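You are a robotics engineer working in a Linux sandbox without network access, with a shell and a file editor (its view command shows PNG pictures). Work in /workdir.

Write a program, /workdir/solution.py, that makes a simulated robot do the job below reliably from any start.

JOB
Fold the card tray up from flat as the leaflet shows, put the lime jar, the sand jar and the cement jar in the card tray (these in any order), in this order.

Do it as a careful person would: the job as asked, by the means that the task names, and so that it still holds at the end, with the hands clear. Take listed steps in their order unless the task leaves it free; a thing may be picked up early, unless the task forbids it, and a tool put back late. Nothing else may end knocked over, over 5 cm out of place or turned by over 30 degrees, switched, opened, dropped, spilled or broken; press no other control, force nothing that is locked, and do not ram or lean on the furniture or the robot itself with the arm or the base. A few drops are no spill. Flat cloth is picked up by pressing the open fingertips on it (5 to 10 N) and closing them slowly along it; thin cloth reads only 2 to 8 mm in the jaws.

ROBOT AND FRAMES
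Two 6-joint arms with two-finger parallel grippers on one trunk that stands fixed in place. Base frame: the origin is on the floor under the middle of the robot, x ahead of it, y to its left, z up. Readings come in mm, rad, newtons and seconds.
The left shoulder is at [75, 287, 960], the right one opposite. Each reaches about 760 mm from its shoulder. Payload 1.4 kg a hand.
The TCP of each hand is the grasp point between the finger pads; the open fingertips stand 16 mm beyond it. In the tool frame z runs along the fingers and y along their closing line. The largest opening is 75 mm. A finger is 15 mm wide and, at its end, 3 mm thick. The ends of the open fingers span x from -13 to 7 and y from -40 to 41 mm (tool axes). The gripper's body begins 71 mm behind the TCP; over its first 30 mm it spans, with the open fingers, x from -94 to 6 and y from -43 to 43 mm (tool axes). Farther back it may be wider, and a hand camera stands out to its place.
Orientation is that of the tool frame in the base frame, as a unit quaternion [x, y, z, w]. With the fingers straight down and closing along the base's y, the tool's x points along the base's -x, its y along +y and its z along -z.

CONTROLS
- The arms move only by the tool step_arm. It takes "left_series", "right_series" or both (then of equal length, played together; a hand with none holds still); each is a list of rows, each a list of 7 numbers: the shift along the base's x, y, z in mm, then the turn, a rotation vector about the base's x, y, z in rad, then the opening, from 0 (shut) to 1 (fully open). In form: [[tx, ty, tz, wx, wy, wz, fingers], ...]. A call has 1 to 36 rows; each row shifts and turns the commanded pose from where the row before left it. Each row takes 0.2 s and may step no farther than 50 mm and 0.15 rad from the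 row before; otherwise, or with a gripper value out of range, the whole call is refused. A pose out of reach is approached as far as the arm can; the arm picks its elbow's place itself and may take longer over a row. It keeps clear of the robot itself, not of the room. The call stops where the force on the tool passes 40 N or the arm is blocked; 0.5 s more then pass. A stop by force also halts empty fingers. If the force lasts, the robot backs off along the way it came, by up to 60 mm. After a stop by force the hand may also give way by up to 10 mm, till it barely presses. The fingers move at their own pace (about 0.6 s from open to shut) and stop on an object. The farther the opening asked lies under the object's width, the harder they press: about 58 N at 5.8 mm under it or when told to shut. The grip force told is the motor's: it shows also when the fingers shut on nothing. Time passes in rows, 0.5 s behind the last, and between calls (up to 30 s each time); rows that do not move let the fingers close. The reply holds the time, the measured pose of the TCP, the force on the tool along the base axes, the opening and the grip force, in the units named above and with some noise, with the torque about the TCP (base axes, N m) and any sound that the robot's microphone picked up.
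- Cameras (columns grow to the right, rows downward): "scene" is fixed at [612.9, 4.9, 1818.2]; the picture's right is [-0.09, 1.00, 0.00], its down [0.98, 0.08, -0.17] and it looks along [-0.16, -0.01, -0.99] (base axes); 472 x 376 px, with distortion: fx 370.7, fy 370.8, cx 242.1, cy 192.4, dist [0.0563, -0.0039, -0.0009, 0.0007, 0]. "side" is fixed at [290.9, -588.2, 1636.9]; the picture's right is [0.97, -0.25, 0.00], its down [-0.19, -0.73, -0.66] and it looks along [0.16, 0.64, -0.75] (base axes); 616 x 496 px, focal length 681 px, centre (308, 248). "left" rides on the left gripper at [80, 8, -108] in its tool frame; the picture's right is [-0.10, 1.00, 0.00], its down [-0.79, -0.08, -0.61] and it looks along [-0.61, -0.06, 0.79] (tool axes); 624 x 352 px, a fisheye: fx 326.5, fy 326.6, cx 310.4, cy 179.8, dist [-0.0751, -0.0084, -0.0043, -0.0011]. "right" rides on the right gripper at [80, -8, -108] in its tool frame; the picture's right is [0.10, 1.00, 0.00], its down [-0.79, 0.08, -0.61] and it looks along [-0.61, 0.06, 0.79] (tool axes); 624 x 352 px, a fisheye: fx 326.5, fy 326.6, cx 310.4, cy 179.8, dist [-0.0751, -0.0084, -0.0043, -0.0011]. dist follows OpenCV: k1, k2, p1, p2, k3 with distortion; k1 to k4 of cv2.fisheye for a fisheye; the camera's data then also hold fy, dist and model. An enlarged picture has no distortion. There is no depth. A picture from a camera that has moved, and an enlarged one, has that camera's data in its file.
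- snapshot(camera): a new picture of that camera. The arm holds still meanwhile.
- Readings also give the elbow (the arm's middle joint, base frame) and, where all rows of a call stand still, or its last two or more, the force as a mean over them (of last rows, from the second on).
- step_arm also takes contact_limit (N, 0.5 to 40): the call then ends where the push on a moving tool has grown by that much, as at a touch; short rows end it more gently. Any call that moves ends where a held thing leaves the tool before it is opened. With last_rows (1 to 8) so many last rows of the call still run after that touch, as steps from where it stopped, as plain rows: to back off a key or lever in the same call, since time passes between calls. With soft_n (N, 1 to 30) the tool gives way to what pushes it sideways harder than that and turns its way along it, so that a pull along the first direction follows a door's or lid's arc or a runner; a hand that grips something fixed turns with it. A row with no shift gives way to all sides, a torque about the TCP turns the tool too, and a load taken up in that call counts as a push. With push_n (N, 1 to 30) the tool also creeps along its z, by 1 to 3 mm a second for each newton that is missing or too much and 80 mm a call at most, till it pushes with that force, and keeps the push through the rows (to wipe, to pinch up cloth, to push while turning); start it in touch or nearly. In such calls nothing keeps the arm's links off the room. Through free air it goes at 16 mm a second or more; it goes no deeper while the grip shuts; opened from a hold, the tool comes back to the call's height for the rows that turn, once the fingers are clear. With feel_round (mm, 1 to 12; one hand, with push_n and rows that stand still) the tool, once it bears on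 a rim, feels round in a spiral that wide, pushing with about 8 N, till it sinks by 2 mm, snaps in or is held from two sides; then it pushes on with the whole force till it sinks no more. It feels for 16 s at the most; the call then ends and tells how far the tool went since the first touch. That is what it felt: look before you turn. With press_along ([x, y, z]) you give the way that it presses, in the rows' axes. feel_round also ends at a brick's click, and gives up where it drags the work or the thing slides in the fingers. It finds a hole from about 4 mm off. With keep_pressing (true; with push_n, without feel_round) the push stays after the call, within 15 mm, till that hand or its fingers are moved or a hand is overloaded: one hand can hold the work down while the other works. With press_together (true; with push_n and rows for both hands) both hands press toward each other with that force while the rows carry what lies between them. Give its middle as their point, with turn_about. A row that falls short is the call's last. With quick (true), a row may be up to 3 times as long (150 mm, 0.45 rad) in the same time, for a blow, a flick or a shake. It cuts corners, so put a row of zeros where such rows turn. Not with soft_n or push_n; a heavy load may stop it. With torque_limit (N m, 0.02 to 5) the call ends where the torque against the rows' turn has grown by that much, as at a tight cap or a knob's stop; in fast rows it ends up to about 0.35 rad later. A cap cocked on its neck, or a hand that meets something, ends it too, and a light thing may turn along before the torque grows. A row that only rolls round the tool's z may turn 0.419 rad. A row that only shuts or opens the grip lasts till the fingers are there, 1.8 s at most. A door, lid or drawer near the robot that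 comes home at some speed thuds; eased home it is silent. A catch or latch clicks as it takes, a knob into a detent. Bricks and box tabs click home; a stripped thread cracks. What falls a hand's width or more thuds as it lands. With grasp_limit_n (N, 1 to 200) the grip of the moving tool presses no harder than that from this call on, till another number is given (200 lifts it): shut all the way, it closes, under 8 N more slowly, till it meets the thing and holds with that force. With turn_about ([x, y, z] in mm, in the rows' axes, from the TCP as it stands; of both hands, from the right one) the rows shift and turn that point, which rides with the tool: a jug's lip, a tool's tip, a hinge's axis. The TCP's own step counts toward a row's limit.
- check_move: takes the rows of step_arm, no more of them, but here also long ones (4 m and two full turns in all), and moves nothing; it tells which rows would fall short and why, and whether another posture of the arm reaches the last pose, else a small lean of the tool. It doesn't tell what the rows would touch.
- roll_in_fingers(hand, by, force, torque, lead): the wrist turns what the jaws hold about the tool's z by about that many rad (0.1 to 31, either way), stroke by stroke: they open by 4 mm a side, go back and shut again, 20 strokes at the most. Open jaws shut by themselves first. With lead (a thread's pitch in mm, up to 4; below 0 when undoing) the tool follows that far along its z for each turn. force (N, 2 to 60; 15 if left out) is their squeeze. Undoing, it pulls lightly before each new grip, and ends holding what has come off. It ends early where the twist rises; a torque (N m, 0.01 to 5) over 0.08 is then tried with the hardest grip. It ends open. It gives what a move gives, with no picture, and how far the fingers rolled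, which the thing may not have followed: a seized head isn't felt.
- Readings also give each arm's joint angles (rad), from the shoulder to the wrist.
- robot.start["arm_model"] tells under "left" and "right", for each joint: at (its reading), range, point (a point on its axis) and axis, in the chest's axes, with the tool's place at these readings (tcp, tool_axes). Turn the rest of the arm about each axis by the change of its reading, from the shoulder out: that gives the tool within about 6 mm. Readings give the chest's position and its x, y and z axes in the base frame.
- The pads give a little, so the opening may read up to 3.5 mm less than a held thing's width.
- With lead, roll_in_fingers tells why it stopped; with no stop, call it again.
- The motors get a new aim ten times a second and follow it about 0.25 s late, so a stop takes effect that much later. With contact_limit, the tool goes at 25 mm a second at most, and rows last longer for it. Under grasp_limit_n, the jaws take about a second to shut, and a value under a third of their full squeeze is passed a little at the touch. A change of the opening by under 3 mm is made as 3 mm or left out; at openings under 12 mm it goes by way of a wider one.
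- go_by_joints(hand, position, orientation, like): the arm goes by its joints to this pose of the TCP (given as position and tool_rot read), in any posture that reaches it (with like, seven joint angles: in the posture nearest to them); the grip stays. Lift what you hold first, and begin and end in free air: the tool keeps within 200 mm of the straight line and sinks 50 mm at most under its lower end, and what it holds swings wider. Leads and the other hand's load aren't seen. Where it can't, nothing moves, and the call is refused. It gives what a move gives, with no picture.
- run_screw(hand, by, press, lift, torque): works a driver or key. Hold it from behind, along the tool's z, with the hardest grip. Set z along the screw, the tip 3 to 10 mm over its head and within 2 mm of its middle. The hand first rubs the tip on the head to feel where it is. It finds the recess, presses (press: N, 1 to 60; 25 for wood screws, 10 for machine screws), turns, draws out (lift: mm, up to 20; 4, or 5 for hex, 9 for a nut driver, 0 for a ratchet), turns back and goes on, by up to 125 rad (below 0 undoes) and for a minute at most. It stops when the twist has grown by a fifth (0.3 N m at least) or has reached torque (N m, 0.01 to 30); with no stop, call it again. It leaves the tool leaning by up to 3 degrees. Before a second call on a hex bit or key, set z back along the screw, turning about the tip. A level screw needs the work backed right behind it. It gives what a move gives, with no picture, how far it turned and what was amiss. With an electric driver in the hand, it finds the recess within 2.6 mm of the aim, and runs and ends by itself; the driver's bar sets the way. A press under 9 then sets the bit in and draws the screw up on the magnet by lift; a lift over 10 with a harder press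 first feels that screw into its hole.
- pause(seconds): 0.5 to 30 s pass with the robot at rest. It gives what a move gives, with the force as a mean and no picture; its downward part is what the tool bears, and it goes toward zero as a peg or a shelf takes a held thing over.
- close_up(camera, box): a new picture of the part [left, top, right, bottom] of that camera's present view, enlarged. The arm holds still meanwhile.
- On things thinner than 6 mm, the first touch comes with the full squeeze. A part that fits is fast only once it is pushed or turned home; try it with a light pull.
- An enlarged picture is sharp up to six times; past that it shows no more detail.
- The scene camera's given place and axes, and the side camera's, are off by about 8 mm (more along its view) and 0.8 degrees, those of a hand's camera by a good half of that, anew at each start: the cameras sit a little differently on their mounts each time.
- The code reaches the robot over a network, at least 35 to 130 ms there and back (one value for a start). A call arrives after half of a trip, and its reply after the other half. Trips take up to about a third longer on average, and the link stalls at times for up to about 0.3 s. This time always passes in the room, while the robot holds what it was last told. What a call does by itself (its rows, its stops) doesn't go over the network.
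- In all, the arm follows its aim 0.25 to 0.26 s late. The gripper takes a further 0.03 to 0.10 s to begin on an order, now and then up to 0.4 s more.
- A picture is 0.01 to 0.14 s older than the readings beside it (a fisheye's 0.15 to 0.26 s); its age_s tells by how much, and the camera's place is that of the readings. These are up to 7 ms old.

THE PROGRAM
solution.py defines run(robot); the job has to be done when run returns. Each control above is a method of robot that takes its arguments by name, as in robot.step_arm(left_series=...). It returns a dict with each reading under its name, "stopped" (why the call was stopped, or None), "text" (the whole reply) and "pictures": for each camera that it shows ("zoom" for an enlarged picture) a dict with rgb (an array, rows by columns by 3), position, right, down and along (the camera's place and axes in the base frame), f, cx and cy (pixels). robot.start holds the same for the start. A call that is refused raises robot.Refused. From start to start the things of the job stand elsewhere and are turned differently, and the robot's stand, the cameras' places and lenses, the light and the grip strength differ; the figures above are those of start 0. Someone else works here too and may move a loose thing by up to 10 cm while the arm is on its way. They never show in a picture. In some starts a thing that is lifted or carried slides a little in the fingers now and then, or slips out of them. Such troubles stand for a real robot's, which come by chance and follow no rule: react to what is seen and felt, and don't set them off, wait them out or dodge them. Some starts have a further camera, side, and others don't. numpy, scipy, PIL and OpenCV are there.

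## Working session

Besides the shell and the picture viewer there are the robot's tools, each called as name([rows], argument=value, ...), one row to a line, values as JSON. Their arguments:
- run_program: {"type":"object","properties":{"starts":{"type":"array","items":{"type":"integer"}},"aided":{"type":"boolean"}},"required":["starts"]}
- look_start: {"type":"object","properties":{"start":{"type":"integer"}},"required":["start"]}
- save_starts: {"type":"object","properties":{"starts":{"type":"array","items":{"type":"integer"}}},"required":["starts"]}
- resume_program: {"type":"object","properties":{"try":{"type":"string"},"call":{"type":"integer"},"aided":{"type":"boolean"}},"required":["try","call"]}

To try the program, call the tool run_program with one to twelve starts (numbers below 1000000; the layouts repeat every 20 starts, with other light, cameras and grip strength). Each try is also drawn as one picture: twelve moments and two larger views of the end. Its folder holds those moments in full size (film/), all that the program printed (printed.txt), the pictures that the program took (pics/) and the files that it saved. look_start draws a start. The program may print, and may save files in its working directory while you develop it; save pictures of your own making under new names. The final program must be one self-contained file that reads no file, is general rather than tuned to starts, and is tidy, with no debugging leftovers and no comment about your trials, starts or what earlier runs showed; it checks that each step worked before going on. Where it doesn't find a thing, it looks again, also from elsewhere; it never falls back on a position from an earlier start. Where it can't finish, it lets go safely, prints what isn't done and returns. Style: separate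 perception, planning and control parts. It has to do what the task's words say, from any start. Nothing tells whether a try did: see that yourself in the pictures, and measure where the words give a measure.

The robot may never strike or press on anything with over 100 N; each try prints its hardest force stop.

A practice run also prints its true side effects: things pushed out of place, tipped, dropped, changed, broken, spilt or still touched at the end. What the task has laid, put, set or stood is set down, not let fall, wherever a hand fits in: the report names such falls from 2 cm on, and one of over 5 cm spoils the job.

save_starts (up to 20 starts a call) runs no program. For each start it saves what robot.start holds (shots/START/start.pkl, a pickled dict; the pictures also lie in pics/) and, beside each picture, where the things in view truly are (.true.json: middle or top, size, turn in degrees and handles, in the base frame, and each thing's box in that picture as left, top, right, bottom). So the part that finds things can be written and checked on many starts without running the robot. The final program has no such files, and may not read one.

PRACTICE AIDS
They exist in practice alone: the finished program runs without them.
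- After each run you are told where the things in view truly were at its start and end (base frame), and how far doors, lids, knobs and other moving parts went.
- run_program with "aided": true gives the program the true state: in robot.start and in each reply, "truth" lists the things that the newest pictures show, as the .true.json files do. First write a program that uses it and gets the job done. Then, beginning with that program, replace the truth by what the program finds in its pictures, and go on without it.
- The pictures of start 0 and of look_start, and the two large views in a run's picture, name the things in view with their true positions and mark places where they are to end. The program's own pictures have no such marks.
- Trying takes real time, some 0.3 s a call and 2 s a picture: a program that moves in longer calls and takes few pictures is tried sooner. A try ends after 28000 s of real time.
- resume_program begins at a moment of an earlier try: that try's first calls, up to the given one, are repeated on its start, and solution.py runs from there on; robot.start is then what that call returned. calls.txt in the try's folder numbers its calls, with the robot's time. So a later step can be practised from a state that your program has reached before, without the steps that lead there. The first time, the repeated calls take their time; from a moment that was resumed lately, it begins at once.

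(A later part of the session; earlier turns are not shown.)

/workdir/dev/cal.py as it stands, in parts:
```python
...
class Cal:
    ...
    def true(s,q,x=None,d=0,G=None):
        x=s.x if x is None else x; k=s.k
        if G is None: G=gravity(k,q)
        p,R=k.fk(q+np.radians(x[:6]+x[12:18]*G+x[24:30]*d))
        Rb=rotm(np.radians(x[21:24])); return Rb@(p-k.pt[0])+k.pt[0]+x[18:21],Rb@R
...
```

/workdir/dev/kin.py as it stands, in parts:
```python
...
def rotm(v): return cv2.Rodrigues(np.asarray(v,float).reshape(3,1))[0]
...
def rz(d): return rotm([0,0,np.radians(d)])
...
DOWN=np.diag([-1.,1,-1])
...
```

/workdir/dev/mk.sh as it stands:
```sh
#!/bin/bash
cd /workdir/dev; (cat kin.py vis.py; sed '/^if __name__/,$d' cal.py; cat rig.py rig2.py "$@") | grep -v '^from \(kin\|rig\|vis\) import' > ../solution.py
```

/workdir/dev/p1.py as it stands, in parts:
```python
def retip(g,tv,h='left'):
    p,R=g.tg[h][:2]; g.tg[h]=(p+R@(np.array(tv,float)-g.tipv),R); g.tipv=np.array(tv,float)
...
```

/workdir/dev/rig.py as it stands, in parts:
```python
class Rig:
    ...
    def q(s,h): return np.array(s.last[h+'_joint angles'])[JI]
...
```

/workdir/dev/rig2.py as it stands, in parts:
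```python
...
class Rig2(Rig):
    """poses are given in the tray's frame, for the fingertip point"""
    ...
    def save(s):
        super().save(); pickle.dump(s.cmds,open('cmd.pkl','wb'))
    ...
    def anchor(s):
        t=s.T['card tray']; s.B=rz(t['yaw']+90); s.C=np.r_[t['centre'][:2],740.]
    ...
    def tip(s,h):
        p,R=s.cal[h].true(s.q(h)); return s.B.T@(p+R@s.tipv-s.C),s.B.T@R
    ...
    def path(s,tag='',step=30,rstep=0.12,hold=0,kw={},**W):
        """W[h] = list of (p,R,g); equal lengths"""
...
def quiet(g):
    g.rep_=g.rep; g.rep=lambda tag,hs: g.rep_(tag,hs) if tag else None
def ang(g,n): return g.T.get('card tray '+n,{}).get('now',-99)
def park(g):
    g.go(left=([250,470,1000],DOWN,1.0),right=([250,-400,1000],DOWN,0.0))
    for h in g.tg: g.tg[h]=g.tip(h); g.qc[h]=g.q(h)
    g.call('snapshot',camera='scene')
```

```bash
cd /workdir; cat dev/kin.py dev/aik.py dev/cal.py dev/vis.py; cat dev/dry.py; cat dev/last.sh dev/lg.py
```

```text
import numpy as np, cv2, time, pickle, json
from scipy.spatial.transform import Rotation as Rot
from scipy.optimize import least_squares
np.set_printoptions(precision=1,suppress=True,linewidth=200)
def rotm(v): return cv2.Rodrigues(np.asarray(v,float).reshape(3,1))[0]
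def rv(R): return Rot.from_matrix(R).as_rotvec()
def rz(d): return rotm([0,0,np.radians(d)])
def ry(d): return rotm([0,np.radians(d),0])
def rx(d): return rotm([np.radians(d),0,0])
DOWN=np.diag([-1.,1,-1])
def frame(z,x):
    z=np.array(z,float); z/=np.linalg.norm(z); x=np.array(x,float); x-=z*(x@z); x/=np.linalg.norm(x)
    return np.c_[x,np.cross(z,x),z]
JI=[0,1,3,4,5,6]
class Kin:
    def __init__(s,start,h):
        m=start['arm_model'][h]; C=np.array(start['chest axes'],float).T; o=np.array(start['chest position'],float)
        s.q0=np.array(m['at'])[JI]; s.lim=np.array(m['range'])[JI]
        s.pt=np.array(m['point'])[JI]@C.T+o; s.ax=np.array(m['axis'])[JI]@C.T; s.ax/=np.linalg.norm(s.ax,axis=1)[:,None]
        s.p0=C@m['tcp']+o; u,_,vt=np.linalg.svd(C@np.array(m['tool_axes']).T); s.R0=u@vt
    def chain(s,q):
        R=np.eye(3); t=np.zeros(3); P=[];A=[];L=[]
        for i in range(6):
            P.append(R@s.pt[i]+t); A.append(R@s.ax[i])
            Ri=rotm(s.ax[i]*(q[i]-s.q0[i])); t=t+R@(s.pt[i]-Ri@s.pt[i]); R=R@Ri; L.append((R,t))
        return R@s.p0+t,R@s.R0,np.array(P),np.array(A),L
    def fk(s,q): return s.chain(q)[:2]
    def ik(s,p,R,q):
        q=np.array(q,float)
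        for it in range(60):
            pp,RR,P,A,_=s.chain(q); e=np.r_[p-pp,200*cv2.Rodrigues(R@RR.T)[0].ravel()]
            if np.linalg.norm(e)<0.02: break
            J=np.r_[np.cross(A,pp-P).T,200*A.T]
            d=np.linalg.solve(J.T@J+25*np.eye(6),J.T@e); d*=min(1,0.4/np.abs(d).max())
            q=np.clip(q+d,s.lim[:,0],s.lim[:,1])
        return q,np.linalg.norm(e)
def project(c,P):
    d=(np.asarray(P,float)-c['position'])@np.array([c['right'],c['down'],c['along']]).T
    return proj_cam(c,d)
def proj_cam(c,d):
    if c.get('model')=='fisheye':
        r=np.hypot(d[...,0],d[...,1])+1e-9; t=np.arctan2(r,d[...,2]); k=c['dist']; t2=t*t
        s=t*(1+t2*(k[0]+t2*(k[1]+t2*(k[2]+t2*k[3]))))/r; x=d[...,0]*s; y=d[...,1]*s
    else:
        x=d[...,0]/d[...,2]; y=d[...,1]/d[...,2]
        if c.get('model')=='radial':
            k1,k2,p1,p2,k3=c['dist']; r2=x*x+y*y; s=1+r2*(k1+r2*(k2+r2*k3))
            x,y=x*s+2*p1*x*y+p2*(r2+2*x*x),y*s+p1*(r2+2*y*y)+2*p2*x*y
    return np.stack([c['cx']+c['f']*x,c['cy']+c.get('fy',c['f'])*y],-1)
from kin import *
LIM=np.array([[-148,173],[-88,118],[20,175],[-88,88],[2,178],[-118,118.]])
def aik(h,tip,R):
    W=np.array(tip,float)+R@[-44,0,-182.4]-[60,300 if h=='left' else -300,960]
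    a=np.arctan2(W[1],W[0]); Ra=rz(-np.degrees(a))@R; z=Ra[:,2]
    d=np.array([z[0],z[2]]); d/=np.linalg.norm(d)
    J=np.array([np.hypot(W[0],W[1])-20,W[2]])-74*d
    L1,L2=264,252.3; D=np.linalg.norm(J)
    if D>L1+L2: return np.full(6,999.)
    pit=np.arctan2(d[0],-d[1])
    e=np.arccos((D*D-L1*L1-L2*L2)/(2*L1*L2))
    q2=np.arctan2(J[0],J[1])-np.arctan2(L2*np.sin(e),L1+L2*np.cos(e))
    q3=e+np.arctan2(60,245)
    q4=np.pi*1.0-q2-q3-pit
    Rb=ry(np.degrees(pit))@Ra
    s=np.arcsin(Rb[1,2]); Rc=rx(-np.degrees(s))@Rb
    q6=np.arctan2(-Rc[1,0],-Rc[0,0])
    return np.degrees([-a,q2,q3,q4,np.pi/2+s,q6])
def margin(h,tip,R):
    q=aik(h,tip,R); return np.minimum(q-LIM[:,0],LIM[:,1]-q).min()
if __name__=='__main__':
    st=pickle.load(open('../shots/8/start.pkl','rb')); k=Kin(st,'left')
    for q in ([20,40,100,30,70,50],[-10,60,70,50,120,-80]):
        p,R=k.fk(np.radians(q)); print(q,aik('left',p+R@[0,0,16],R))
    for name,sg in(('front',-1),('back',1)):
      for h in('left','right'):
        print(name,h)
        for y in(80,130,180,230):
            row=[]
            for x in(280,315,350,385,420,465):
                best=(0,)
                for v in(-70,0,70):
                  for roll in(90,-90):
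                    for t in(-30,-15,0,15,30,45):
                        top=-1
                        for o in range(0,61,5):
                            if margin(h,[x+sg*66,y+v,748],ry(-sg*o)@rx(t)@rz(roll)@DOWN)<3: break
                            top=o
                        if top>best[0] or (top==best[0]>0 and abs(t)<abs(best[3])): best=(top,v,roll,t)
                row.append(f'{str(best):22s}')
            print(y,*row)
from vis import *
MASS=np.array([0,1.4,0.98,0.47,0.4,0.75])
def gravity(k,q):
    p,R,P,A,L=k.chain(q)
    com=np.array([P[1],(P[1]+P[2])/2,(P[2]+P[3])/2,(P[3]+P[4])/2,(P[4]+P[5])/2,p+R@[-40,0,-100]])
    out=np.zeros(6)
    for i in range(1,6):
        m=(MASS[i:,None]*(com[i:]-P[i])).sum(0); out[i]=-9.81e-3*(A[i,0]*m[1]-A[i,1]*m[0])
    return out
X0=np.r_[np.zeros(12),0,0.0,0.3,0.5,0.3,0.1,np.zeros(6),np.zeros(6)]
SG=np.r_[[2]*6,[5]*3,[0.4]*3,0.01,0.05,0.1,0.2,0.3,0.1,[12]*3,[1.0]*3,[0.15]*6]
class Cal:
    def __init__(s,k,h,x=None): s.k=k; s.h=h; s.x=X0.copy() if x is None else x
    def true(s,q,x=None,d=0,G=None):
        x=s.x if x is None else x; k=s.k
        if G is None: G=gravity(k,q)
        p,R=k.fk(q+np.radians(x[:6]+x[12:18]*G+x[24:30]*d))
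        Rb=rotm(np.radians(x[21:24])); return Rb@(p-k.pt[0])+k.pt[0]+x[18:21],Rb@R
    def mount(s,x=None):
        x=s.x if x is None else x; mp,mR=MOUNT[s.h]; return mp+x[6:9],rotm(np.radians(x[9:12]))@mR
    def solve(s,p,R,q):
        pn,Rn=p.copy(),R.copy()
        for _ in range(4):
            q,e=s.k.ik(pn,Rn,q); pt,Rt=s.true(q); pq,Rq=s.k.fk(q)
            pn=pq+p-pt; Rn=R@Rt.T@Rq
        return pn,Rn,q,e
    def fit(s,views,tips):
        G=[gravity(s.k,v['q']) for v in views]; c=views[0]['c']
        TP=np.array([[6,-39.3,15.5],[6,39.3,15.5]])
        def res(x):
            mp,mR=s.mount(x); out=[]
            for v,g in zip(views,G):
                p,R=s.true(v['q'],x,v['d'],g)
                out.append(((proj_cam(c,(v['Q']-p-R@mp)@(R@mR))-v['tg'])*v['ng']).sum(1)*0.7)
            return np.r_[np.concatenate(out),(proj_cam(c,(TP-mp)@mR)-tips).ravel()/0.15,(x-X0)/SG]
        o=least_squares(res,s.x); s.x=o.x
        return np.sqrt((o.fun[:-34]**2).mean())/0.7,o.fun[-34:-30]*0.15
if __name__=='__main__':
  import sys
  np.set_printoptions(precision=2)
  for run in sys.argv[1:]:
    st,B,C,data=pickle.load(open(f'../runs/{run}/cal.pkl','rb')); X={}
    for h in('left','right'):
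        k=Kin(st,h); D=[d for d in data if d[0]==h]
        Q=[np.array(d[2][h+'_joint angles'])[JI] for d in D]
        DQ=[np.sign(b-a) for a,b in zip([Q[0]]+Q[:-1],Q)]
        V=[dict(q=q,d=dq,c=d[1],Q=d[5]['Q'][::3]@B.T+C,tg=d[5]['tg'][::3],ng=d[5]['ng'][::3]) for q,dq,d in zip(Q,DQ,D)]
        cal=Cal(k,h); print(run,h,cal.fit(V,find_tips([d[1] for d in D],h)),cal.x); X[h]=cal.x
    pickle.dump(X,open(f'x_{run[4:]}.pkl','wb'))
from kin import *
TABLE=740.; THICK=3.
def outline():
    q=[(124.4,0),(124.4,105.9),(122.4,105.9),(120,143),(107,167.4),(74,167.4),None,(64,169),(60.8,229),(48,229),None,(22,229),(0,229)]
    segs=[]
    for a,b in zip(q,q[1:]):
        if a is None or b is None: continue
        a=np.array(a,float);b=np.array(b,float)
        if np.linalg.norm(a-b)<5: continue
        d=(b-a)/np.linalg.norm(b-a); n=np.array([d[1],-d[0]])
        for su in(1,-1):
            for sv in(1,-1): segs.append((a*[su,sv],b*[su,sv],n*[su,sv]))
    P=[];N=[]
    for a,b,n in segs:
        L=np.linalg.norm(a-b); k=max(2,int(L/5))
        for f in np.linspace(2/L,1-2/L,k): P.append(np.r_[a+f*(b-a),THICK]); N.append(np.r_[n,0])
    return np.array(P),np.array(N)
OUT_P,OUT_N=outline()
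POLY=np.array([(124.4,0),(124.4,105.9),(120,143),(107,167.4),(64,167.4),(60.8,229),(0,229)])
POLY=np.r_[POLY,(POLY*[-1,1])[::-1]]; POLY=np.r_[POLY,(POLY*[1,-1])[::-1]]
def warmth(rgb):
    f=cv2.GaussianBlur(rgb.astype('f4'),(0,0),0.8)
    return (f[...,0]-f[...,2])/(f.sum(-1)+30), f.mean(-1)
def sample(im,uv): 
    return cv2.remap(im,uv[...,0].astype('f4'),uv[...,1].astype('f4'),cv2.INTER_LINEAR,borderMode=cv2.BORDER_CONSTANT,borderValue=np.nan)
def cam_pose(c): return np.array(c['position'],float),np.array([c['right'],c['down'],c['along']]).T
def ortho(R):
    u,_,v=np.linalg.svd(R); return u@v
def fit_cam(c,p,R,reach=(30,16,8,4,3,3),show=None):
    """camera pose (p,R) in the blank's frame"""
    w,gr=warmth(c['rgb']); R=ortho(R)
    f=c['rgb'].astype('f4'); 
    for rad in reach:
        P=OUT_P.copy()
        side=((p-P)*OUT_N).sum(1)>0
        P[side,2]=0.0
        uv=proj_cam(c,(P-p)@R); tn=np.cross(OUT_N,[0,0,1.])
        t=proj_cam(c,(P+tn-p)@R)-uv; n=np.c_[t[:,1],-t[:,0]]; n/=np.linalg.norm(n,axis=1)[:,None]
        n*=np.sign((n*(proj_cam(c,(P+OUT_N-p)@R)-uv)).sum(1))[:,None]
        s=np.arange(-rad-4,rad+4.01,0.5); g=uv[:,None]+s[None,:,None]*n[:,None]
        W=sample(w,g); G=sample(gr,g)
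        D=W[:,:-8]-W[:,8:]; ok=(G[:,8:]>0.75*G[:,:-8])&(G[:,:-8]>50)
        D=np.where(ok&np.isfinite(D),D,0)
        i=D.argmax(1); r=np.arange(len(P)); best=D[r,i]
        good=best>0.045
        off=np.zeros(len(P))
        for j in np.flatnonzero(good):
            lo=max(0,i[j]-1); seg=W[j,lo:i[j]+10]; d=np.maximum(0,seg[:-1]-seg[1:])**2; 
            if not np.isfinite(d).all(): good[j]=False; continue
            off[j]=s[lo]+0.25+0.5*(d@np.arange(len(d)))/d.sum()
        Q=P[good]; tg=(uv+off[:,None]*n)[good]; ng=n[good]
        def res(x): return np.r_[((proj_cam(c,(Q-p-x[:3])@(rotm(x[3:]/200)@R))-tg)*ng).sum(1),x*0.01]
        o=least_squares(res,np.zeros(6),loss='cauchy',f_scale=max(0.5,rad/6))
        p=p+o.x[:3]; R=rotm(o.x[3:]/200)@R
    e=o.fun[:-6]; inl=np.abs(e)<1.2
    if show:
        im=cv2.resize(c['rgb'][...,::-1],None,fx=2,fy=2)
        for a,b in zip(tg,inl): cv2.circle(im,tuple(int(x) for x in (a+0.25)*2),1,(0,255,0) if b else (0,0,255),-1)
        cv2.imwrite(show,im)
    return p,R,dict(n=int(inl.sum()),tot=len(e),rms=float(np.sqrt((e[inl]**2).mean())),Q=Q[inl],tg=tg[inl],ng=ng[inl])
MOUNT={'left':(np.array([80,8,-108.]),ortho(np.array([[-0.097,0.995,0],[-0.787,-0.077,-0.612],[-0.609,-0.059,0.791]]).T)),
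       'right':(np.array([80,-8,-108.]),ortho(np.array([[0.097,0.995,0],[-0.787,0.077,-0.612],[-0.609,0.059,0.791]]).T))}
def find_tips(pics,h):
    c=pics[0]; mp,mR=MOUNT[h]
    g=np.median([p['rgb'].astype('f4').max(-1) for p in pics],0).astype('f4')
    out=[]
    for sy in(-1,1):
        uv=proj_cam(c,(np.array([6,sy*39.3,15.5])-mp)@mR)
        x0,y0=int(uv[0])-40,int(uv[1])-40; S=8
        w=cv2.resize(g[y0:y0+90,x0:x0+80],None,fx=S,fy=S,interpolation=cv2.INTER_CUBIC)
        lo,hi=np.percentile(w,8),np.percentile(w,65)
        n,lab,stt,_=cv2.connectedComponentsWithStats((w<(lo+hi)/2).astype('u1'))
        m=lab==1+stt[1:,4].argmax()
        ys,xs=np.nonzero(m); top=ys.min()
        lo=np.median(w[m&(np.arange(len(w))[:,None]<top+12*S)])
        sel=ys<top+2.5*S
        out.append([x0+(xs[sel].mean()+.5)/S-.5,y0+(top+.0)/S-.5])
    return np.array(out)
def unproject(c,uv):
    uv=np.asarray(uv,float); x=(uv[...,0]-c['cx'])/c['f']; y=(uv[...,1]-c['cy'])/c.get('fy',c['f'])
    if c.get('model')=='fisheye':
        r=np.hypot(x,y)+1e-9; t=r.copy(); k=c['dist']
        for _ in range(12): t2=t*t; t=r/(1+t2*(k[0]+t2*(k[1]+t2*(k[2]+t2*k[3]))))
        return np.stack([x/r*np.sin(t),y/r*np.sin(t),np.cos(t)],-1)
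    d=np.stack([x,y,np.ones_like(x)],-1)
    if c.get('model')=='radial':
        for _ in range(8): d[...,:2]+=(uv-proj_cam(c,d))/c['f']
    return d/np.linalg.norm(d,axis=-1,keepdims=True)
def tips_mid(c,h,uv,sep=78.6):
    mp,mR=MOUNT[h]; d=unproject(c,uv)@mR.T
    s=np.linalg.lstsq(np.c_[-d[0],d[1]],[0,sep,0],rcond=None)[0]
    return mp+(s[0]*d[0]+s[1]*d[1])/2
import sys,os,pickle,json,glob,numpy as np
sys.path.insert(0,'/workdir'); os.chdir('/tmp')
import solution as S
class Fake:
    class Refused(Exception): pass
    def __init__(s,i):
        s.start=pickle.load(open(f'/workdir/shots/{i}/start.pkl','rb')); T={}
        for f in glob.glob(f'/workdir/shots/{i}/pics/*.true.json'):
            for t in json.load(open(f))['things']: T[t['name']]=t
        s.start['truth']=list(T.values())
        for a in sys.argv[2:]:
            if '_start' in a:
                run,_,n=a.partition(':'); st,log=pickle.load(open(f'/workdir/runs/{run}/log.pkl','rb'))
                t=float(open(f'/workdir/runs/{run}/calls.txt').read().strip().split('\n')[int(n)-1 if n else -1].split()[1])
                for e in log:
                    if e[2].get('t',0)>t+.06: break
                    for x in e[2].get('truth',[]): T[x['name']]=x
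                    s.start.update({k:v for k,v in e[2].items() if k not in('pictures','truth')})
                s.start['truth']=list(T.values())
        s.st=dict(s.start); s.k={h:S.Kin(s.start,h) for h in('left','right')}
        s.q={h:np.array(s.start[h+'_joint angles'])[S.JI] for h in s.k}
    def step_arm(s,**k):
        for h in s.k:
            for row in k.get(h+'_series',[]):
                p=np.array(s.st[h+'_position'])+row[:3]; R=S.rotm(row[3:6])@S.Rot.from_quat(s.st[h+'_tool_rot']).as_matrix()
                s.q[h],e=s.k[h].ik(p,R,s.q[h]); s.st[h+'_position']=p; s.st[h+'_tool_rot']=S.Rot.from_matrix(R).as_quat()
                s.st[h+'_joint angles']=np.insert(s.q[h],2,0); s.st[h+'_width']=75*row[6]
        return dict(s.st)
    def __getattr__(s,n): return lambda **k: dict(s.st)
S.Rig.save=lambda s:None
S.run(Fake(int(sys.argv[1])))
L=open('/tmp/out.txt').read().split('\n')
print('\n'.join(l[:200] for l in L if 'short' in l or 'v' in sys.argv))
#!/bin/bash
cd /workdir; d=$(ls -d runs/* | tail -1); echo $d; cat $d/out.txt $d/printed.txt | cut -c1-260
f=$(ls $d/pics/*.png | grep -v /000_); [ -n "$f" ] && python3 dev/mont.py ${1:-3} ${2:-1} $f
import pickle,sys,glob,numpy as np
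np.set_printoptions(precision=1,suppress=True,linewidth=200)
d=sorted(glob.glob('/workdir/runs/*'))[-1] if len(sys.argv)<4 else glob.glob(f'/workdir/runs/{sys.argv[3]}*')[0]
st,log=pickle.load(open(d+'/log.pkl','rb'))
a,b=int(sys.argv[1]),int(sys.argv[2])
for i,(n,k,r) in enumerate(log,1):
    if r.get('stopped') or a<=i<=b:
        T={t['name']:t for t in r.get('truth',[])}
        print(i,n,len(k.get('left_series',[])),r.get('t'),r.get('left_position'),r.get('left_ft_force'),r.get('left_ft_torque'),r.get('left_width'),r.get('left_finger_force'),T.get('card tray',{}).get('centre'),(r.get('stopped') or '')[:90])
```

```bash
cd /workdir; cat dev/rig.py; cat dev/mont.py
```

```text
class Rig:
    def __init__(s,robot):
        s.r=robot; s.last=dict(robot.start); s.n=0
        s.cmd={h:s.pose(h) for h in('left','right')}
        s.g={h:min(1,s.last[h+'_width']/75) for h in('left','right')}
        s.log=[]; s.out=open('out.txt','w')
        s.kin={h:Kin(robot.start,h) for h in('left','right')}
    def say(s,*a): print(*a,file=s.out,flush=True)
    def q(s,h): return np.array(s.last[h+'_joint angles'])[JI]
    def pose(s,h): return np.array(s.last[h+'_position'],float),Rot.from_quat(s.last[h+'_tool_rot']).as_matrix()
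    def call(s,name,**k):
        r=getattr(s.r,name)(**k); s.n+=1
        s.last.update(r); s.log.append((name,k,dict(r)))
        return r
    def show(s,tag,hs=('left','right')):
        for h in hs:
            p,R=s.pose(h); c,Rc=s.cmd[h]
            s.say(s.n,tag,h,'t',s.last['t'],'p',p,'err',p-c,'rerr',np.degrees(rv(R@Rc.T)),'F',s.last[h+'_ft_force'],'w',s.last[h+'_width'],s.last['stopped'] or '')
    def go(s,step=40,rstep=0.12,hold=0,kw={},**tg):
        n=1
        for h,(p,R,g) in tg.items():
            c,Rc=s.cmd[h]
            n=max(n,int(np.ceil(np.linalg.norm(np.array(p)-c)/step)),int(np.ceil(np.linalg.norm(rv(R@Rc.T))/rstep)))
        rows={}
        for h,(p,R,g) in tg.items():
            c,Rc=s.cmd[h]
            rows[h+'_series']=[[*map(float,(np.array(p)-c)/n),*map(float,rv(R@Rc.T)/n),g]]*n+[[0,0,0,0,0,0,g]]*hold
            s.cmd[h]=(np.array(p,float),R); s.g[h]=g
        for i in range(0,n+hold,36):
            r=s.call('step_arm',**{k:v[i:i+36] for k,v in rows.items()},**kw)
            if r['stopped']: break
        return r
    def zoom(s,cam,P,half):
        c=s.r.start['pictures'][cam]
        u,v=project(c,P); k=half*c['f']/((np.array(P)-c['position'])@c['along'])
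        H,W=c['rgb'].shape[:2]
        return s.call('close_up',camera=cam,box=[int(max(0,u-k)),int(max(0,v-k*.8)),int(min(W,u+k)),int(min(H,v+k*.8))])
    def save(s):
        pickle.dump((dict(s.r.start),s.log),open('log.pkl','wb'))
import sys,cv2,numpy as np
def mont(files,out,cols=3,scale=1.0):
    ims=[cv2.imread(f) for f in files]
    H=max(i.shape[0] for i in ims);W=max(i.shape[1] for i in ims)
    ims=[cv2.copyMakeBorder(i,0,H-i.shape[0],0,W-i.shape[1],0) for i in ims]
    for f,i in zip(files,ims): cv2.putText(i,f.split('/')[-1][:-4],(5,20),0,0.6,(0,0,255),2)
    while len(ims)%cols: ims.append(np.zeros_like(ims[0]))
    m=np.vstack([np.hstack(ims[r:r+cols]) for r in range(0,len(ims),cols)])
    if scale!=1: m=cv2.resize(m,None,fx=scale,fy=scale,interpolation=cv2.INTER_AREA if scale<1 else cv2.INTER_CUBIC)
    cv2.imwrite(out,m)
if __name__=='__main__':
    mont(sys.argv[3:],'/workdir/pics/m.png',int(sys.argv[1]),float(sys.argv[2]))
```

run_program(starts=[8], aided=true)

```text
start 8: the program ran to its end; ended at 175 s after 67 calls; force stops 0; side effects: none; picture: runs/020_start8/film.png
truly, at the start (base frame, mm): card tray middle [365.0, 180.0, 741.0], turned -90.0 degrees; lime jar middle [323.0, -140.0, 777.0], turned -90.0 degrees; card tray inside top [369.0, 180.0, 743.0], turned -90.0 degrees; sand jar middle [405.0, -140.0, 777.0], turned -90.0 degrees; cement jar middle [487.0, -140.0, 777.0], turned -90.0 degrees; jar tray middle [405.0, -140.0, 745.0], turned -90.0 degrees; card tray front wall middle [269.0, 180.0, 741.0], turned to 0.0 degrees (shut 90.0, open 0.0); card tray right inner wall middle [365.0, -22.0, 741.0], turned to 0.0 degrees (shut 90.0, open 0.0); card tray right front ear middle [271.0, 45.0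, 741.0], turned to 0.0 degrees (shut 90.0, open 0.0); card tray right wall top middle [365.0, 10.0, 741.0], turned to 0.0 degrees (shut 90.0, open 0.0); card tray right outer wall middle [365.0, 42.0, 741.0], turned to 0.0 degrees (shut 90.0, open 0.0); card tray back wall middle [461.0, 180.0, 741.0], turned to 0.0 degrees (shut 90.0, open 0.0); card tray left front ear middle [271.0, 315.0, 741.0], turned to 0.0 degrees (shut 90.0, open 0.0); card tray left outer wall middle [365.0, 318.0, 741.0], turned to 0.0 degrees (shut 90.0, open 0.0); card tray right back ear middle [459.0, 45.0, 741.0], turned to 0.0 degrees (shut 90.0, open 0.0); card tray left wall top middle [365.0, 350.0, 741.0], turned to 0.0 degrees (shut 90.0, open 0.0)
truly, at the end (base frame, mm): card tray middle [373.0, 179.0, 741.0], turned -90.0 degrees; lime jar middle [323.0, -140.0, 777.0], turned -90.0 degrees; card tray inside top [377.0, 179.0, 743.0], turned -90.0 degrees; sand jar middle [405.0, -140.0, 777.0], turned -90.0 degrees; cement jar middle [487.0, -140.0, 777.0], turned -90.0 degrees; card tray front wall middle [278.0, 179.0, 742.0], turned to 0.0 degrees (shut 90.0, open 0.0); card tray right front ear middle [278.0, 45.0, 742.0], turned to 0.2 degrees (shut 90.0, open 0.0); card tray left front ear middle [280.0, 314.0, 742.0], turned to 0.2 degrees (shut 90.0, open 0.0); card tray back wall middle [444.0, 178.0, 770.0], turned to 81.4 degrees (shut 90.0, open 0.0); card tray right outer wall middle [372.0, 41.0, 742.0], turned to 0.0 degrees (shut 90.0, open 0.0); card tray left outer wall middle [374.0, 316.0, 742.0], turned to 0.0 degrees (shut 90.0, open 0.0); card tray right wall top middle [372.0, 9.0, 742.0], turned to -0.0 degrees (shut 90.0, open 0.0); card tray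 left wall top middle [374.0, 349.0, 742.0], turned to 0.0 degrees (shut 90.0, open 0.0); card tray right back ear middle [443.0, 43.0, 769.0], turned to -1.0 degrees (shut 90.0, open 0.0); card tray left back ear middle [445.0, 313.0, 769.0], turned to -1.1 degrees (shut 90.0, open 0.0); card tray right inner wall middle [372.0, -23.0, 742.0], turned to -0.0 degrees (shut 90.0, open 0.0)
truly, parts that move: card tray front wall turns from 90 (shut) to 0 (open) degrees: 0 at the start, -0.1 to 0.9 on the way, 0 at the end; card tray right inner wall turns from 90 (shut) to 0 (open) degrees: 0 at the start, 0 to 0 on the way, -0 at the end; card tray right front ear turns from 90 (shut) to 0 (open) degrees: 0 at the start, 0 to 0.2 on the way, 0.2 at the end; card tray right wall top turns from 90 (shut) to 0 (open) degrees: 0 at the start, 0 to 0 on the way, -0 at the end; card tray right outer wall turns from 90 (shut) to 0 (open) degrees: 0 at the start, 0 to 0.2 on the way, 0 at the end; card tray back wall turns from 90 (shut) to 0 (open) degrees: 0 at the start, 0 to 137.8 on the way, 81.4 at the end; card tray left front ear turns from 90 (shut) to 0 (open) degrees: 0 at the start, 0 to 0.2 on the way, 0.2 at the end; card tray left outer wall turns from 90 (shut) to 0 (open) degrees: 0 at the start, 0 to 0.4 on the way, 0 at the end
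```

```bash
cd /workdir; bash dev/last.sh; python3 dev/lg.py 0 0
```

```text
runs/020_start8
7 close  l [54.1 -0.7 -1. ] d[ 0.1 -0.7 -4. ] Fs[ -0.5   0.2 -22.6] F[ -2.5   1.9 -23.5] w70 | tray [0, 0, 1] yaw 0 tilt 0  
8 lift0  l [45.1 -1.4 -2.8] d[-8.9 -1.4 -5.8] Fs[ -2.7   0.4 -12.5] F[ -0.3   0.2 -18.3] w53 | tray [1, 0, 1] yaw 0 tilt 0 B=5 
10 rel  l [56.8  1.3  3. ] d[ 2.8  1.3 -0. ] Fs[-0.5 -0.3 -3.2] F[ 3.8 -1.7 -2.4] w75 | tray [1, 0, 2] yaw 0 tilt 0 B=5 
14 close  l [59.  -2.6  2. ] d[ 4.7 -2.6 -1. ] Fs[ -0.5   0.3 -10.5] F[-3.4  0.8 -8.8] w56 | tray [-2, 0, 2] yaw 0 tilt 0 B=8 
15 lift1  l [57.7 -2.5  2.9] d[ 3.4 -2.5 -0.1] Fs[-4.  -0.1 -3.2] F[-3.   1.6 -7.3] w53 | tray [-8, 1, 1] yaw 0 tilt 0 B=44 
17 rel  l [57.7 -0.3  2.6] d[ 3.5 -0.3 -0.4] Fs[-0.6 -0.  -3.2] F[ 4.5 -1.2 -3.4] w75 | tray [-9, 1, 1] yaw 0 tilt 0 B=16 
21 close  l [50.6 -0.7  1.9] d[-1.5 -0.7 -1.1] Fs[ -0.2   0.2 -10.7] F[ -3.5   1.1 -10.2] w54 | tray [-9, 1, 2] yaw 0 tilt 0 B=17 
22 lift2  l [54.7 -2.9  2.2] d[ 2.6 -2.9 -0.8] Fs[-5.2  0.1 -2.2] F[-1.9  0.9 -9.6] w51 | tray [-9, 1, 1] yaw 0 tilt 0 B=58 
24 rel  l [56.5  0.2  2.9] d[ 4.4  0.2 -0.1] Fs[-0.8 -0.2 -3.1] F[ 3.8 -1.4 -1.7] w75 | tray [-10, 1, 1] yaw 0 tilt 0 B=26 
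28 close  l [48.7  1.7  1.6] d[-0.1  1.7 -1.4] Fs[ -0.1  -0.1 -10.8] F[  3.2  -0.9 -11.5] w51 | tray [-8, 1, 2] yaw 0 tilt 0 B=27 
29 lift3  l [55.4 -1.7  2.8] d[ 6.6 -1.7 -0.2] Fs[-2.3 -0.  -5.1] F[-5.8  1.8 -6.3] w47 | tray [-8, 1, 1] yaw 0 tilt 0 B=52 
31 rel  l [52.5 -0.2  2.5] d[ 3.7 -0.2 -0.5] Fs[-0.5 -0.2 -3.3] F[ 4.3 -2.3 -3.1] w75 | tray [-11, 1, 1] yaw 0 tilt 0 B=26 
33 pinch  l [65.2  0.1 15.8] d[-1.3  0.1  5.3] Fs[ 0.8  0.3 -5.3] F[-4.8  2.3 -5.2] w29 | tray [-34, -1, 1] yaw -1 tilt 0 B=36 
34 over  l [75.2 -2.6 23.8] d[14.9 -2.6 15.8] Fs[-3.2 -0.8 -3. ] F[-1.8  1.4 -4.7] w2 | tray [35, -3, 1] yaw 1 tilt 0 B=137 rbe=-3 lbe=-3 
36 back  l [102.4  -2.   34. ] d[34.  -2.  23.7] Fs[ -2.4  -0.3 -10.2] F[ 1.2 -2.1 -9. ] w2 | tray [37, -5, 2] yaw 1 tilt 0 B=87 rbe=-1 lbe=-1 
37 moved  l [60.8  6.9 37. ] d[ 7.3 -0.1  2.1] Fs[-0.4 -0.3 -0.7] F[-0.6  0.   0.9] w2 | tray [-7, 4, 2] yaw 0 tilt 0 B=87 rbe=-1 lbe=-1 
39 off  l [ 59.2   7.1 111.6] d[ 0.2  0.4 -3.1] Fs[-0.1 -0.3  1.1] F[-6.6  1.7  0.1] w37 | tray [-7, 4, 1] yaw 0 tilt 0 B=82 rbe=-1 lbe=-1 
44 close  l [-62.3   0.7  -1. ] d[-8.3  0.7 -4. ] Fs[ -2.    0.3 -17.1] F[ -0.7   1.3 -23. ] w68 | tray [-1, 0, 1] yaw 0 tilt 0 B=82 rbe=-1 lbe=-1 
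45 lift0  l [-47.   -0.5  -4.6] d[ 7.  -0.5 -7.6] Fs[ -0.8  -0.3 -16.1] F[  0.    1.3 -17.7] w38 | tray [-5, -1, 1] yaw 0 tilt 0 F=0 B=82 rbe=-1 lbe=-1 
47 rel  l [-61.3   0.    3.3] d[-7.3  0.   0.3] Fs[ 2.2  0.6 -6.4] F[-2.1  1.3 -5.2] w75 | tray [-6, -1, 1] yaw 0 tilt 0 F=0 B=82 rbe=-1 lbe=-1 
51 close  l [-60.1  -0.1   1.6] d[-5.6 -0.1 -1.4] Fs[  0.6   0.4 -11. ] F[  2.8   1.6 -12.1] w72 | tray [-6, -1, 1] yaw 0 tilt 0 F=1 B=82 rbe=-1 lbe=-1 
52 lift1  l [-46.4  -4.2  -8.8] d[  8.1  -4.2 -11.8] Fs[-0.2 -0.1 -4.3] F[ 2.8 -0.8 -6.2] w26 | tray [-11, -1, 1] yaw 0 tilt 0 F=1 B=82 rbe=-1 lbe=-1 
54 rel  l [-65.   -1.8   3.2] d[-10.5  -1.8   0.2] Fs[ 2.9  1.1 -7.5] F[ 0.2  2.5 -6.4] w74 | tray [-10, -1, 1] yaw 0 tilt 0 F=1 B=82 rbe=-1 lbe=-1 
58 close  l [-60.5  -0.9   1.9] d[-6.  -0.9 -1.1] Fs[  0.8   0.6 -11.4] F[  1.2   0.7 -10.7] w50 | tray [-10, -1, 1] yaw 0 tilt 0 B=82 rbe=-1 lbe=-1 
59 lift2  l [-52.7  -2.1 -12. ] d[  1.7  -2.1 -15. ] Fs[ 1.2 -0.2 -2.8] F[ 6.3 -1.9 -4.6] w0 | tray [-13, -1, 1] yaw -1 tilt 0 B=82 rbe=-1 lbe=-1 
60 pinch  l [-69.9   1.4   5.7] d[-3.4  1.4 -4.8] Fs[-0.2 -0.2  1.4] F[-2.  -0.2  0.6] w0 | tray [-12, -1, 1] yaw -1 tilt 0 B=82 rbe=-1 lbe=-1 
61 over  l [-56.8  -2.1   4.1] d[ 3.5 -2.1 -3.8] Fs[-0.2  0.1 -1.6] F[ 3.6  0.  -1.5] w0 | tray [-12, -1, 1] yaw -1 tilt 0 B=82 rbe=-1 lbe=-1 
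63 back  l [-73.9   2.8   4.7] d[-5.6  2.8 -5.6] Fs[-0.6 -0.2  2.3] F[-3.5  2.6  2.2] w0 | tray [-13, 0, 1] yaw -1 tilt 0 B=82 rbe=-1 lbe=-1 
64 moved  l [-80.2  -7.7   4.6] d[ 2.6 -0.  -1.1] Fs[-1.  -0.4  2.4] F[-1.   0.5  0.4] w0 | tray [-3, 0, 1] yaw -1 tilt 0 B=81 rbe=-1 lbe=-1 
66 off  l [-96.6  -5.4  81.6] d[ 0.2  3.1 -2.8] Fs[-1.2 -0.7  3. ] F[ 0.4 -2.   3.3] w38 | tray [-9, 0, 1] yaw 0 tilt 0 B=81 rbe=-1 lbe=-1 
```

View /workdir/runs/020_start8/film.png

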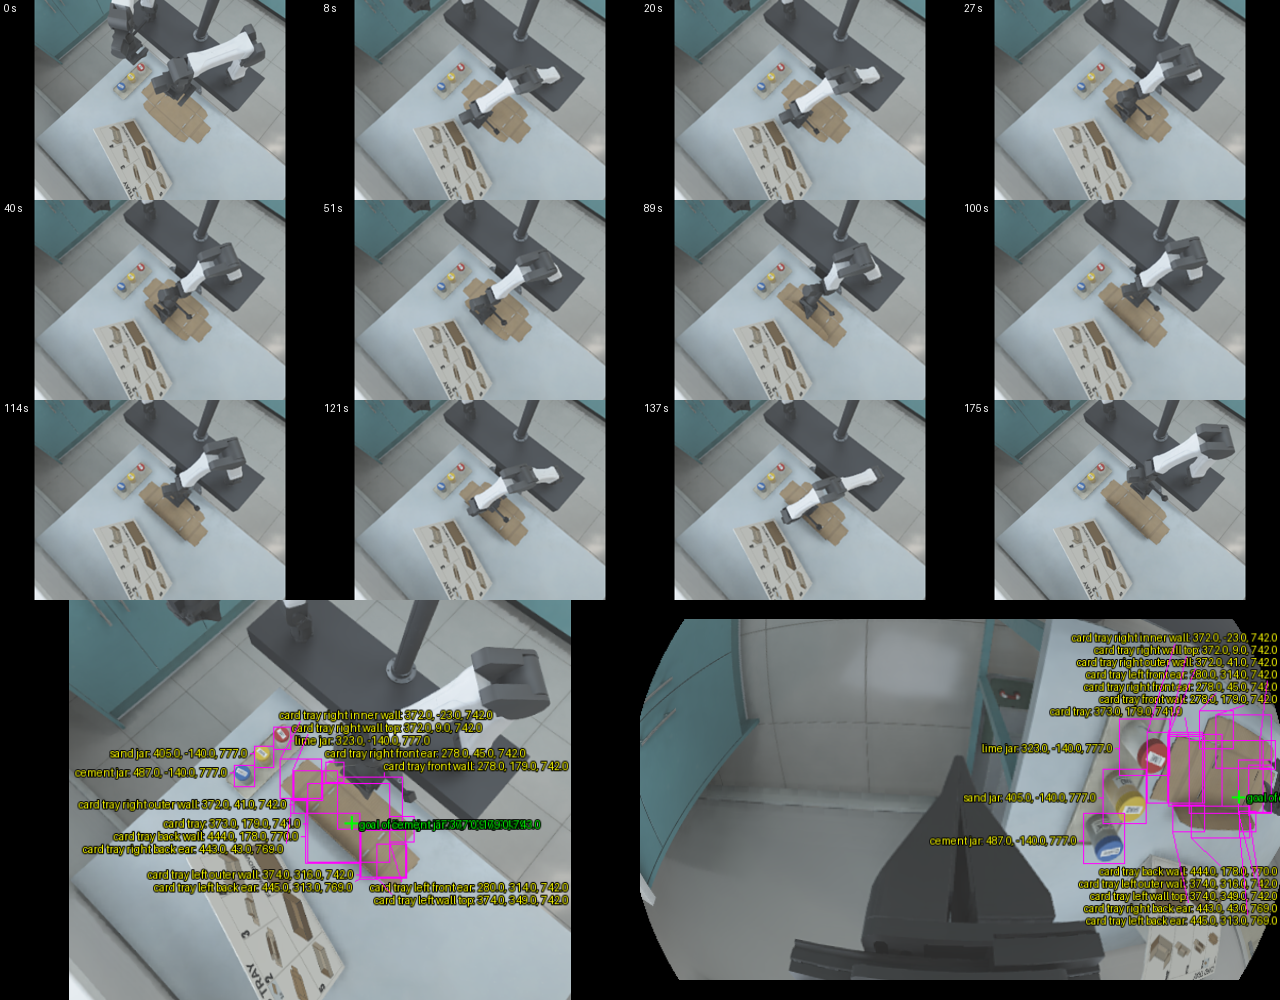

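```bash
cd /workdir; cat > dev/e16.py <<'E'
def fine(g,sg,R0,F,lim,t0,v=0,a=54):
    name='back wall' if sg>0 else 'front wall'
    d=np.array([sg,0,0.]); ax=np.cross(d,[0,0,1]); fa=-np.sign(R0[:,1]@d)
    W=lambda: g.last['left_width']
    Rt=lambda phi: rotm(ax*np.radians(phi))@R0
    def P(a,z,phi,F,cmd=1): return (d*a+[0,v,z],Rt(phi),cmd,[0,0,-F])
    retip(g,[0,fa*37.5,16])
    g.path('',left=P(a,70,t0,0)); g.path('',left=P(a,25,t0,0)); g.path('',left=P(a,8,t0,0),step=5)
    def say(tag):
        p,R=g.cal['left'].true(g.q('left')); p=g.B.T@(p-g.C); R=g.B.T@R
        A=p+R@[0,fa*W()/2,16]; B=p+R@[0,-fa*W()/2,16]
        g.say(g.n,tag,'A',A*[sg,1,1],'B',B*[sg,1,1],'tilt %.1f'%np.degrees(np.arcsin(-R[:,2]@d*-1)),'w',W(),'ff',g.last['left_finger_force'],'Fz',g.last['left_ft_force'][2],'M %.2f'%(g.last['left_ft_torque']@(g.B@ax)),'th',ang(g,name),'tray',(np.array(g.T['card tray']['centre'])-g.C).round(1),(g.last['stopped'] or '')[:30])
    g.path('',left=[P(a,3,t0,2),P(a,3,t0,F)],step=3,hold=1); say('down')
    g.tipv=np.array([0,fa*35,16])
    g.path('',left=P(a,3,t0,F,0),hold=5,kw=dict(grasp_limit_n=lim)); say('close')
    for t in [t0+2,t0+4,*range(4,31,3)]:
        g.tipv=np.array([0,fa*W()/2,16])
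        g.path('',left=P(a,3,t,F,0),rstep=0.01); say(f'phi{t}')
        if W()<55: break
    g.tipv=np.array([0,fa*37.5,16])
    g.path('',left=P(a,3,t,4),hold=2); g.path('',left=P(a,3,0,3)); say('rel')
    g.path('',left=P(a,80,0,0)); g.anchor(); g.tg['left']=g.tip('left')
def run(robot):
    g=Rig2(robot,'start8'); quiet(g)
    park(g)
    fine(g,-1,rz(-90)@DOWN,28,20,-2)
    fine(g,1,rz(-90)@DOWN,28,20,-2)
    g.save()
E
bash dev/mk.sh p1.py e16.py; python3 dev/dry.py 8
```

```text
(no output)
```

run_program(starts=[8], aided=true)

```text
start 8: the program ran to its end; ended at 49 s after 28 calls; force stops 0; side effects: none; picture: runs/021_start8/film.png
truly, at the start (base frame, mm): card tray middle [365.0, 180.0, 741.0], turned -90.0 degrees; lime jar middle [323.0, -140.0, 777.0], turned -90.0 degrees; card tray inside top [369.0, 180.0, 743.0], turned -90.0 degrees; sand jar middle [405.0, -140.0, 777.0], turned -90.0 degrees; cement jar middle [487.0, -140.0, 777.0], turned -90.0 degrees; jar tray middle [405.0, -140.0, 745.0], turned -90.0 degrees; card tray front wall middle [269.0, 180.0, 741.0], turned to 0.0 degrees (shut 90.0, open 0.0); card tray right inner wall middle [365.0, -22.0, 741.0], turned to 0.0 degrees (shut 90.0, open 0.0); card tray right front ear middle [271.0, 45.0, 741.0], turned to 0.0 degrees (shut 90.0, open 0.0); card tray right wall top middle [365.0, 10.0, 741.0], turned to 0.0 degrees (shut 90.0, open 0.0); card tray right outer wall middle [365.0, 42.0, 741.0], turned to 0.0 degrees (shut 90.0, open 0.0); card tray back wall middle [461.0, 180.0, 741.0], turned to 0.0 degrees (shut 90.0, open 0.0); card tray left front ear middle [271.0, 315.0, 741.0], turned to 0.0 degrees (shut 90.0, open 0.0); card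 tray left outer wall middle [365.0, 318.0, 741.0], turned to 0.0 degrees (shut 90.0, open 0.0); card tray right back ear middle [459.0, 45.0, 741.0], turned to 0.0 degrees (shut 90.0, open 0.0); card tray left wall top middle [365.0, 350.0, 741.0], turned to 0.0 degrees (shut 90.0, open 0.0)
truly, at the end (base frame, mm): card tray middle [361.0, 179.0, 741.0], turned -90.0 degrees; lime jar middle [323.0, -140.0, 777.0], turned -90.0 degrees; card tray inside top [365.0, 179.0, 743.0], turned -90.0 degrees; sand jar middle [405.0, -140.0, 777.0], turned -90.0 degrees; cement jar middle [487.0, -140.0, 777.0], turned -90.0 degrees; card tray back wall middle [457.0, 179.0, 742.0], turned to 0.3 degrees (shut 90.0, open 0.0); card tray left back ear middle [456.0, 314.0, 742.0], turned to 0.2 degrees (shut 90.0, open 0.0); card tray left outer wall middle [362.0, 317.0, 742.0], turned to 0.4 degrees (shut 90.0, open 0.0); card tray right back ear middle [455.0, 45.0, 742.0], turned to 0.2 degrees (shut 90.0, open 0.0); card tray front wall middle [266.0, 180.0, 743.0], turned to 2.1 degrees (shut 90.0, open 0.0); card tray right outer wall middle [361.0, 42.0, 742.0], turned to 0.1 degrees (shut 90.0, open 0.0); card tray left wall top middle [362.0, 349.0, 742.0], turned to -0.0 degrees (shut 90.0, open 0.0); card tray right wall top middle [361.0, 10.0, 742.0], turned to -0.0 degrees (shut 90.0, open 0.0); card tray left front ear middle [268.0, 314.0, 743.0], turned to -0.0 degrees (shut 90.0, open 0.0); card tray left inner wall middle [362.0, 381.0, 742.0], turned to -0.0 degrees (shut 90.0, open 0.0); card tray right front ear middle [267.0, 45.0, 743.0], turned to -0.0 degrees (shut 90.0, open 0.0)
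truly, parts that move: card tray front wall turns from 90 (shut) to 0 (open) degrees: 0 at the start, 0 to 16.6 on the way, 2.1 at the end; card tray right inner wall turns from 90 (shut) to 0 (open) degrees: 0 at the start, 0 to 0 on the way, -0 at the end; card tray right front ear turns from 90 (shut) to 0 (open) degrees: 0 at the start, 0 to 0 on the way, -0 at the end; card tray right wall top turns from 90 (shut) to 0 (open) degrees: 0 at the start, 0 to 0 on the way, -0 at the end; card tray right outer wall turns from 90 (shut) to 0 (open) degrees: 0 at the start, 0 to 0.1 on the way, 0.1 at the end; card tray back wall turns from 90 (shut) to 0 (open) degrees: 0 at the start, -0.1 to 0.3 on the way, 0.3 at the end; card tray left front ear turns from 90 (shut) to 0 (open) degrees: 0 at the start, 0 to 0 on the way, -0 at the end; card tray left outer wall turns from 90 (shut) to 0 (open) degrees: 0 at the start, 0 to 0.4 on the way, 0.4 at the end
```

```bash
cd /workdir; bash dev/last.sh
```

```text
runs/021_start8
6 down A [60.   1.1  0.4] B [135.    0.7  -0.3] tilt -0.5 w 75.0 ff 0.0 Fz 20.3 M -0.60 th 0.0 tray [0. 0. 1.] 
7 close A [62.8  0.8  0.1] B [130.2   0.8  -1. ] tilt -0.9 w 67.4 ff 17.8 Fz 20.6 M -0.64 th 0.1 tray [-1.  0.  1.] 
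8 phi0 A [63.2  2.  -0.9] B [130.3   1.8  -1.1] tilt -0.2 w 67.1 ff 16.8 Fz 23.8 M -0.87 th 0.7 tray [-1.  0.  1.] 
9 phi2 A [63.4  2.2 -1.2] B [130.5   1.9  -1.3] tilt -0.1 w 67.1 ff 17.2 Fz 25.5 M -0.87 th 0.7 tray [-1.  0.  1.] 
10 phi4 A [63.4  2.2 -1.2] B [130.5   1.9  -1.3] tilt -0.1 w 67.1 ff 15.8 Fz 25.0 M -0.89 th 0.7 tray [-1.  0.  1.] 
11 phi7 A [63.4  2.2 -1.2] B [130.5   1.9  -1.3] tilt -0.1 w 67.1 ff 16.1 Fz 25.0 M -0.90 th 0.7 tray [-1.  0.  1.] 
12 phi10 A [64.2  2.7 -4.7] B [130.7   2.5   1. ] tilt 4.9 w 66.7 ff 18.0 Fz 35.9 M -1.35 th 6.2 tray [-1.  0.  1.] 
13 phi13 A [63.3  3.  -4.8] B [129.2   2.8   4. ] tilt 7.6 w 66.5 ff 17.2 Fz 36.9 M -1.36 th 9.5 tray [-1.  0.  1.] 
14 phi16 A [63.   3.4 -4.6] B [128.2   3.3   7.5] tilt 10.5 w 66.3 ff 16.3 Fz 37.5 M -1.41 th 13.0 tray [-1.  0.  1.] 
15 phi19 A [62.3  3.5 -4.5] B [126.3   3.3  10.9] tilt 13.5 w 65.9 ff 18.4 Fz 37.6 M -1.32 th 16.6 tray [-1.  0.  1.] 
16 phi22 A [63.8  3.2 -4.7] B [100.    3.7   4.9] tilt 14.8 w 37.4 ff 0.0 Fz 36.7 M -0.59 th 2.0 tray [-2. -1.  1.] 
18 rel A [62.2 -0.6  4.4] B [136.2  -0.8  -0.5] tilt -3.8 w 74.2 ff 0.1 Fz 14.7 M 0.64 th 2.0 tray [-3. -1.  2.] 
23 down A [25.2 10.7 -6.8] B [98.9 11.9 -7.9] tilt -0.9 w 73.7 ff 0.1 Fz 35.9 M 0.78 th -0.1 tray [1. 0. 1.] 
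24 close A [35.6 11.9 -7.4] B [89.9 12.7 -8.1] tilt -0.8 w 54.3 ff 8.6 Fz 36.1 M -0.18 th -0.0 tray [0. 0. 1.] 
25 phi0 A [37.6 12.2 -7.7] B [61.9 12.5 -7.8] tilt -0.3 w 24.3 ff 8.4 Fz 37.0 M -0.22 th 0.0 tray [0. 0. 1.] 
27 rel A [41.5 10.6  2.3] B [116.1  11.1   7.2] tilt 3.7 w 74.8 ff 0.1 Fz 6.6 M -0.33 th 0.3 tray [0. 0. 1.] 
```

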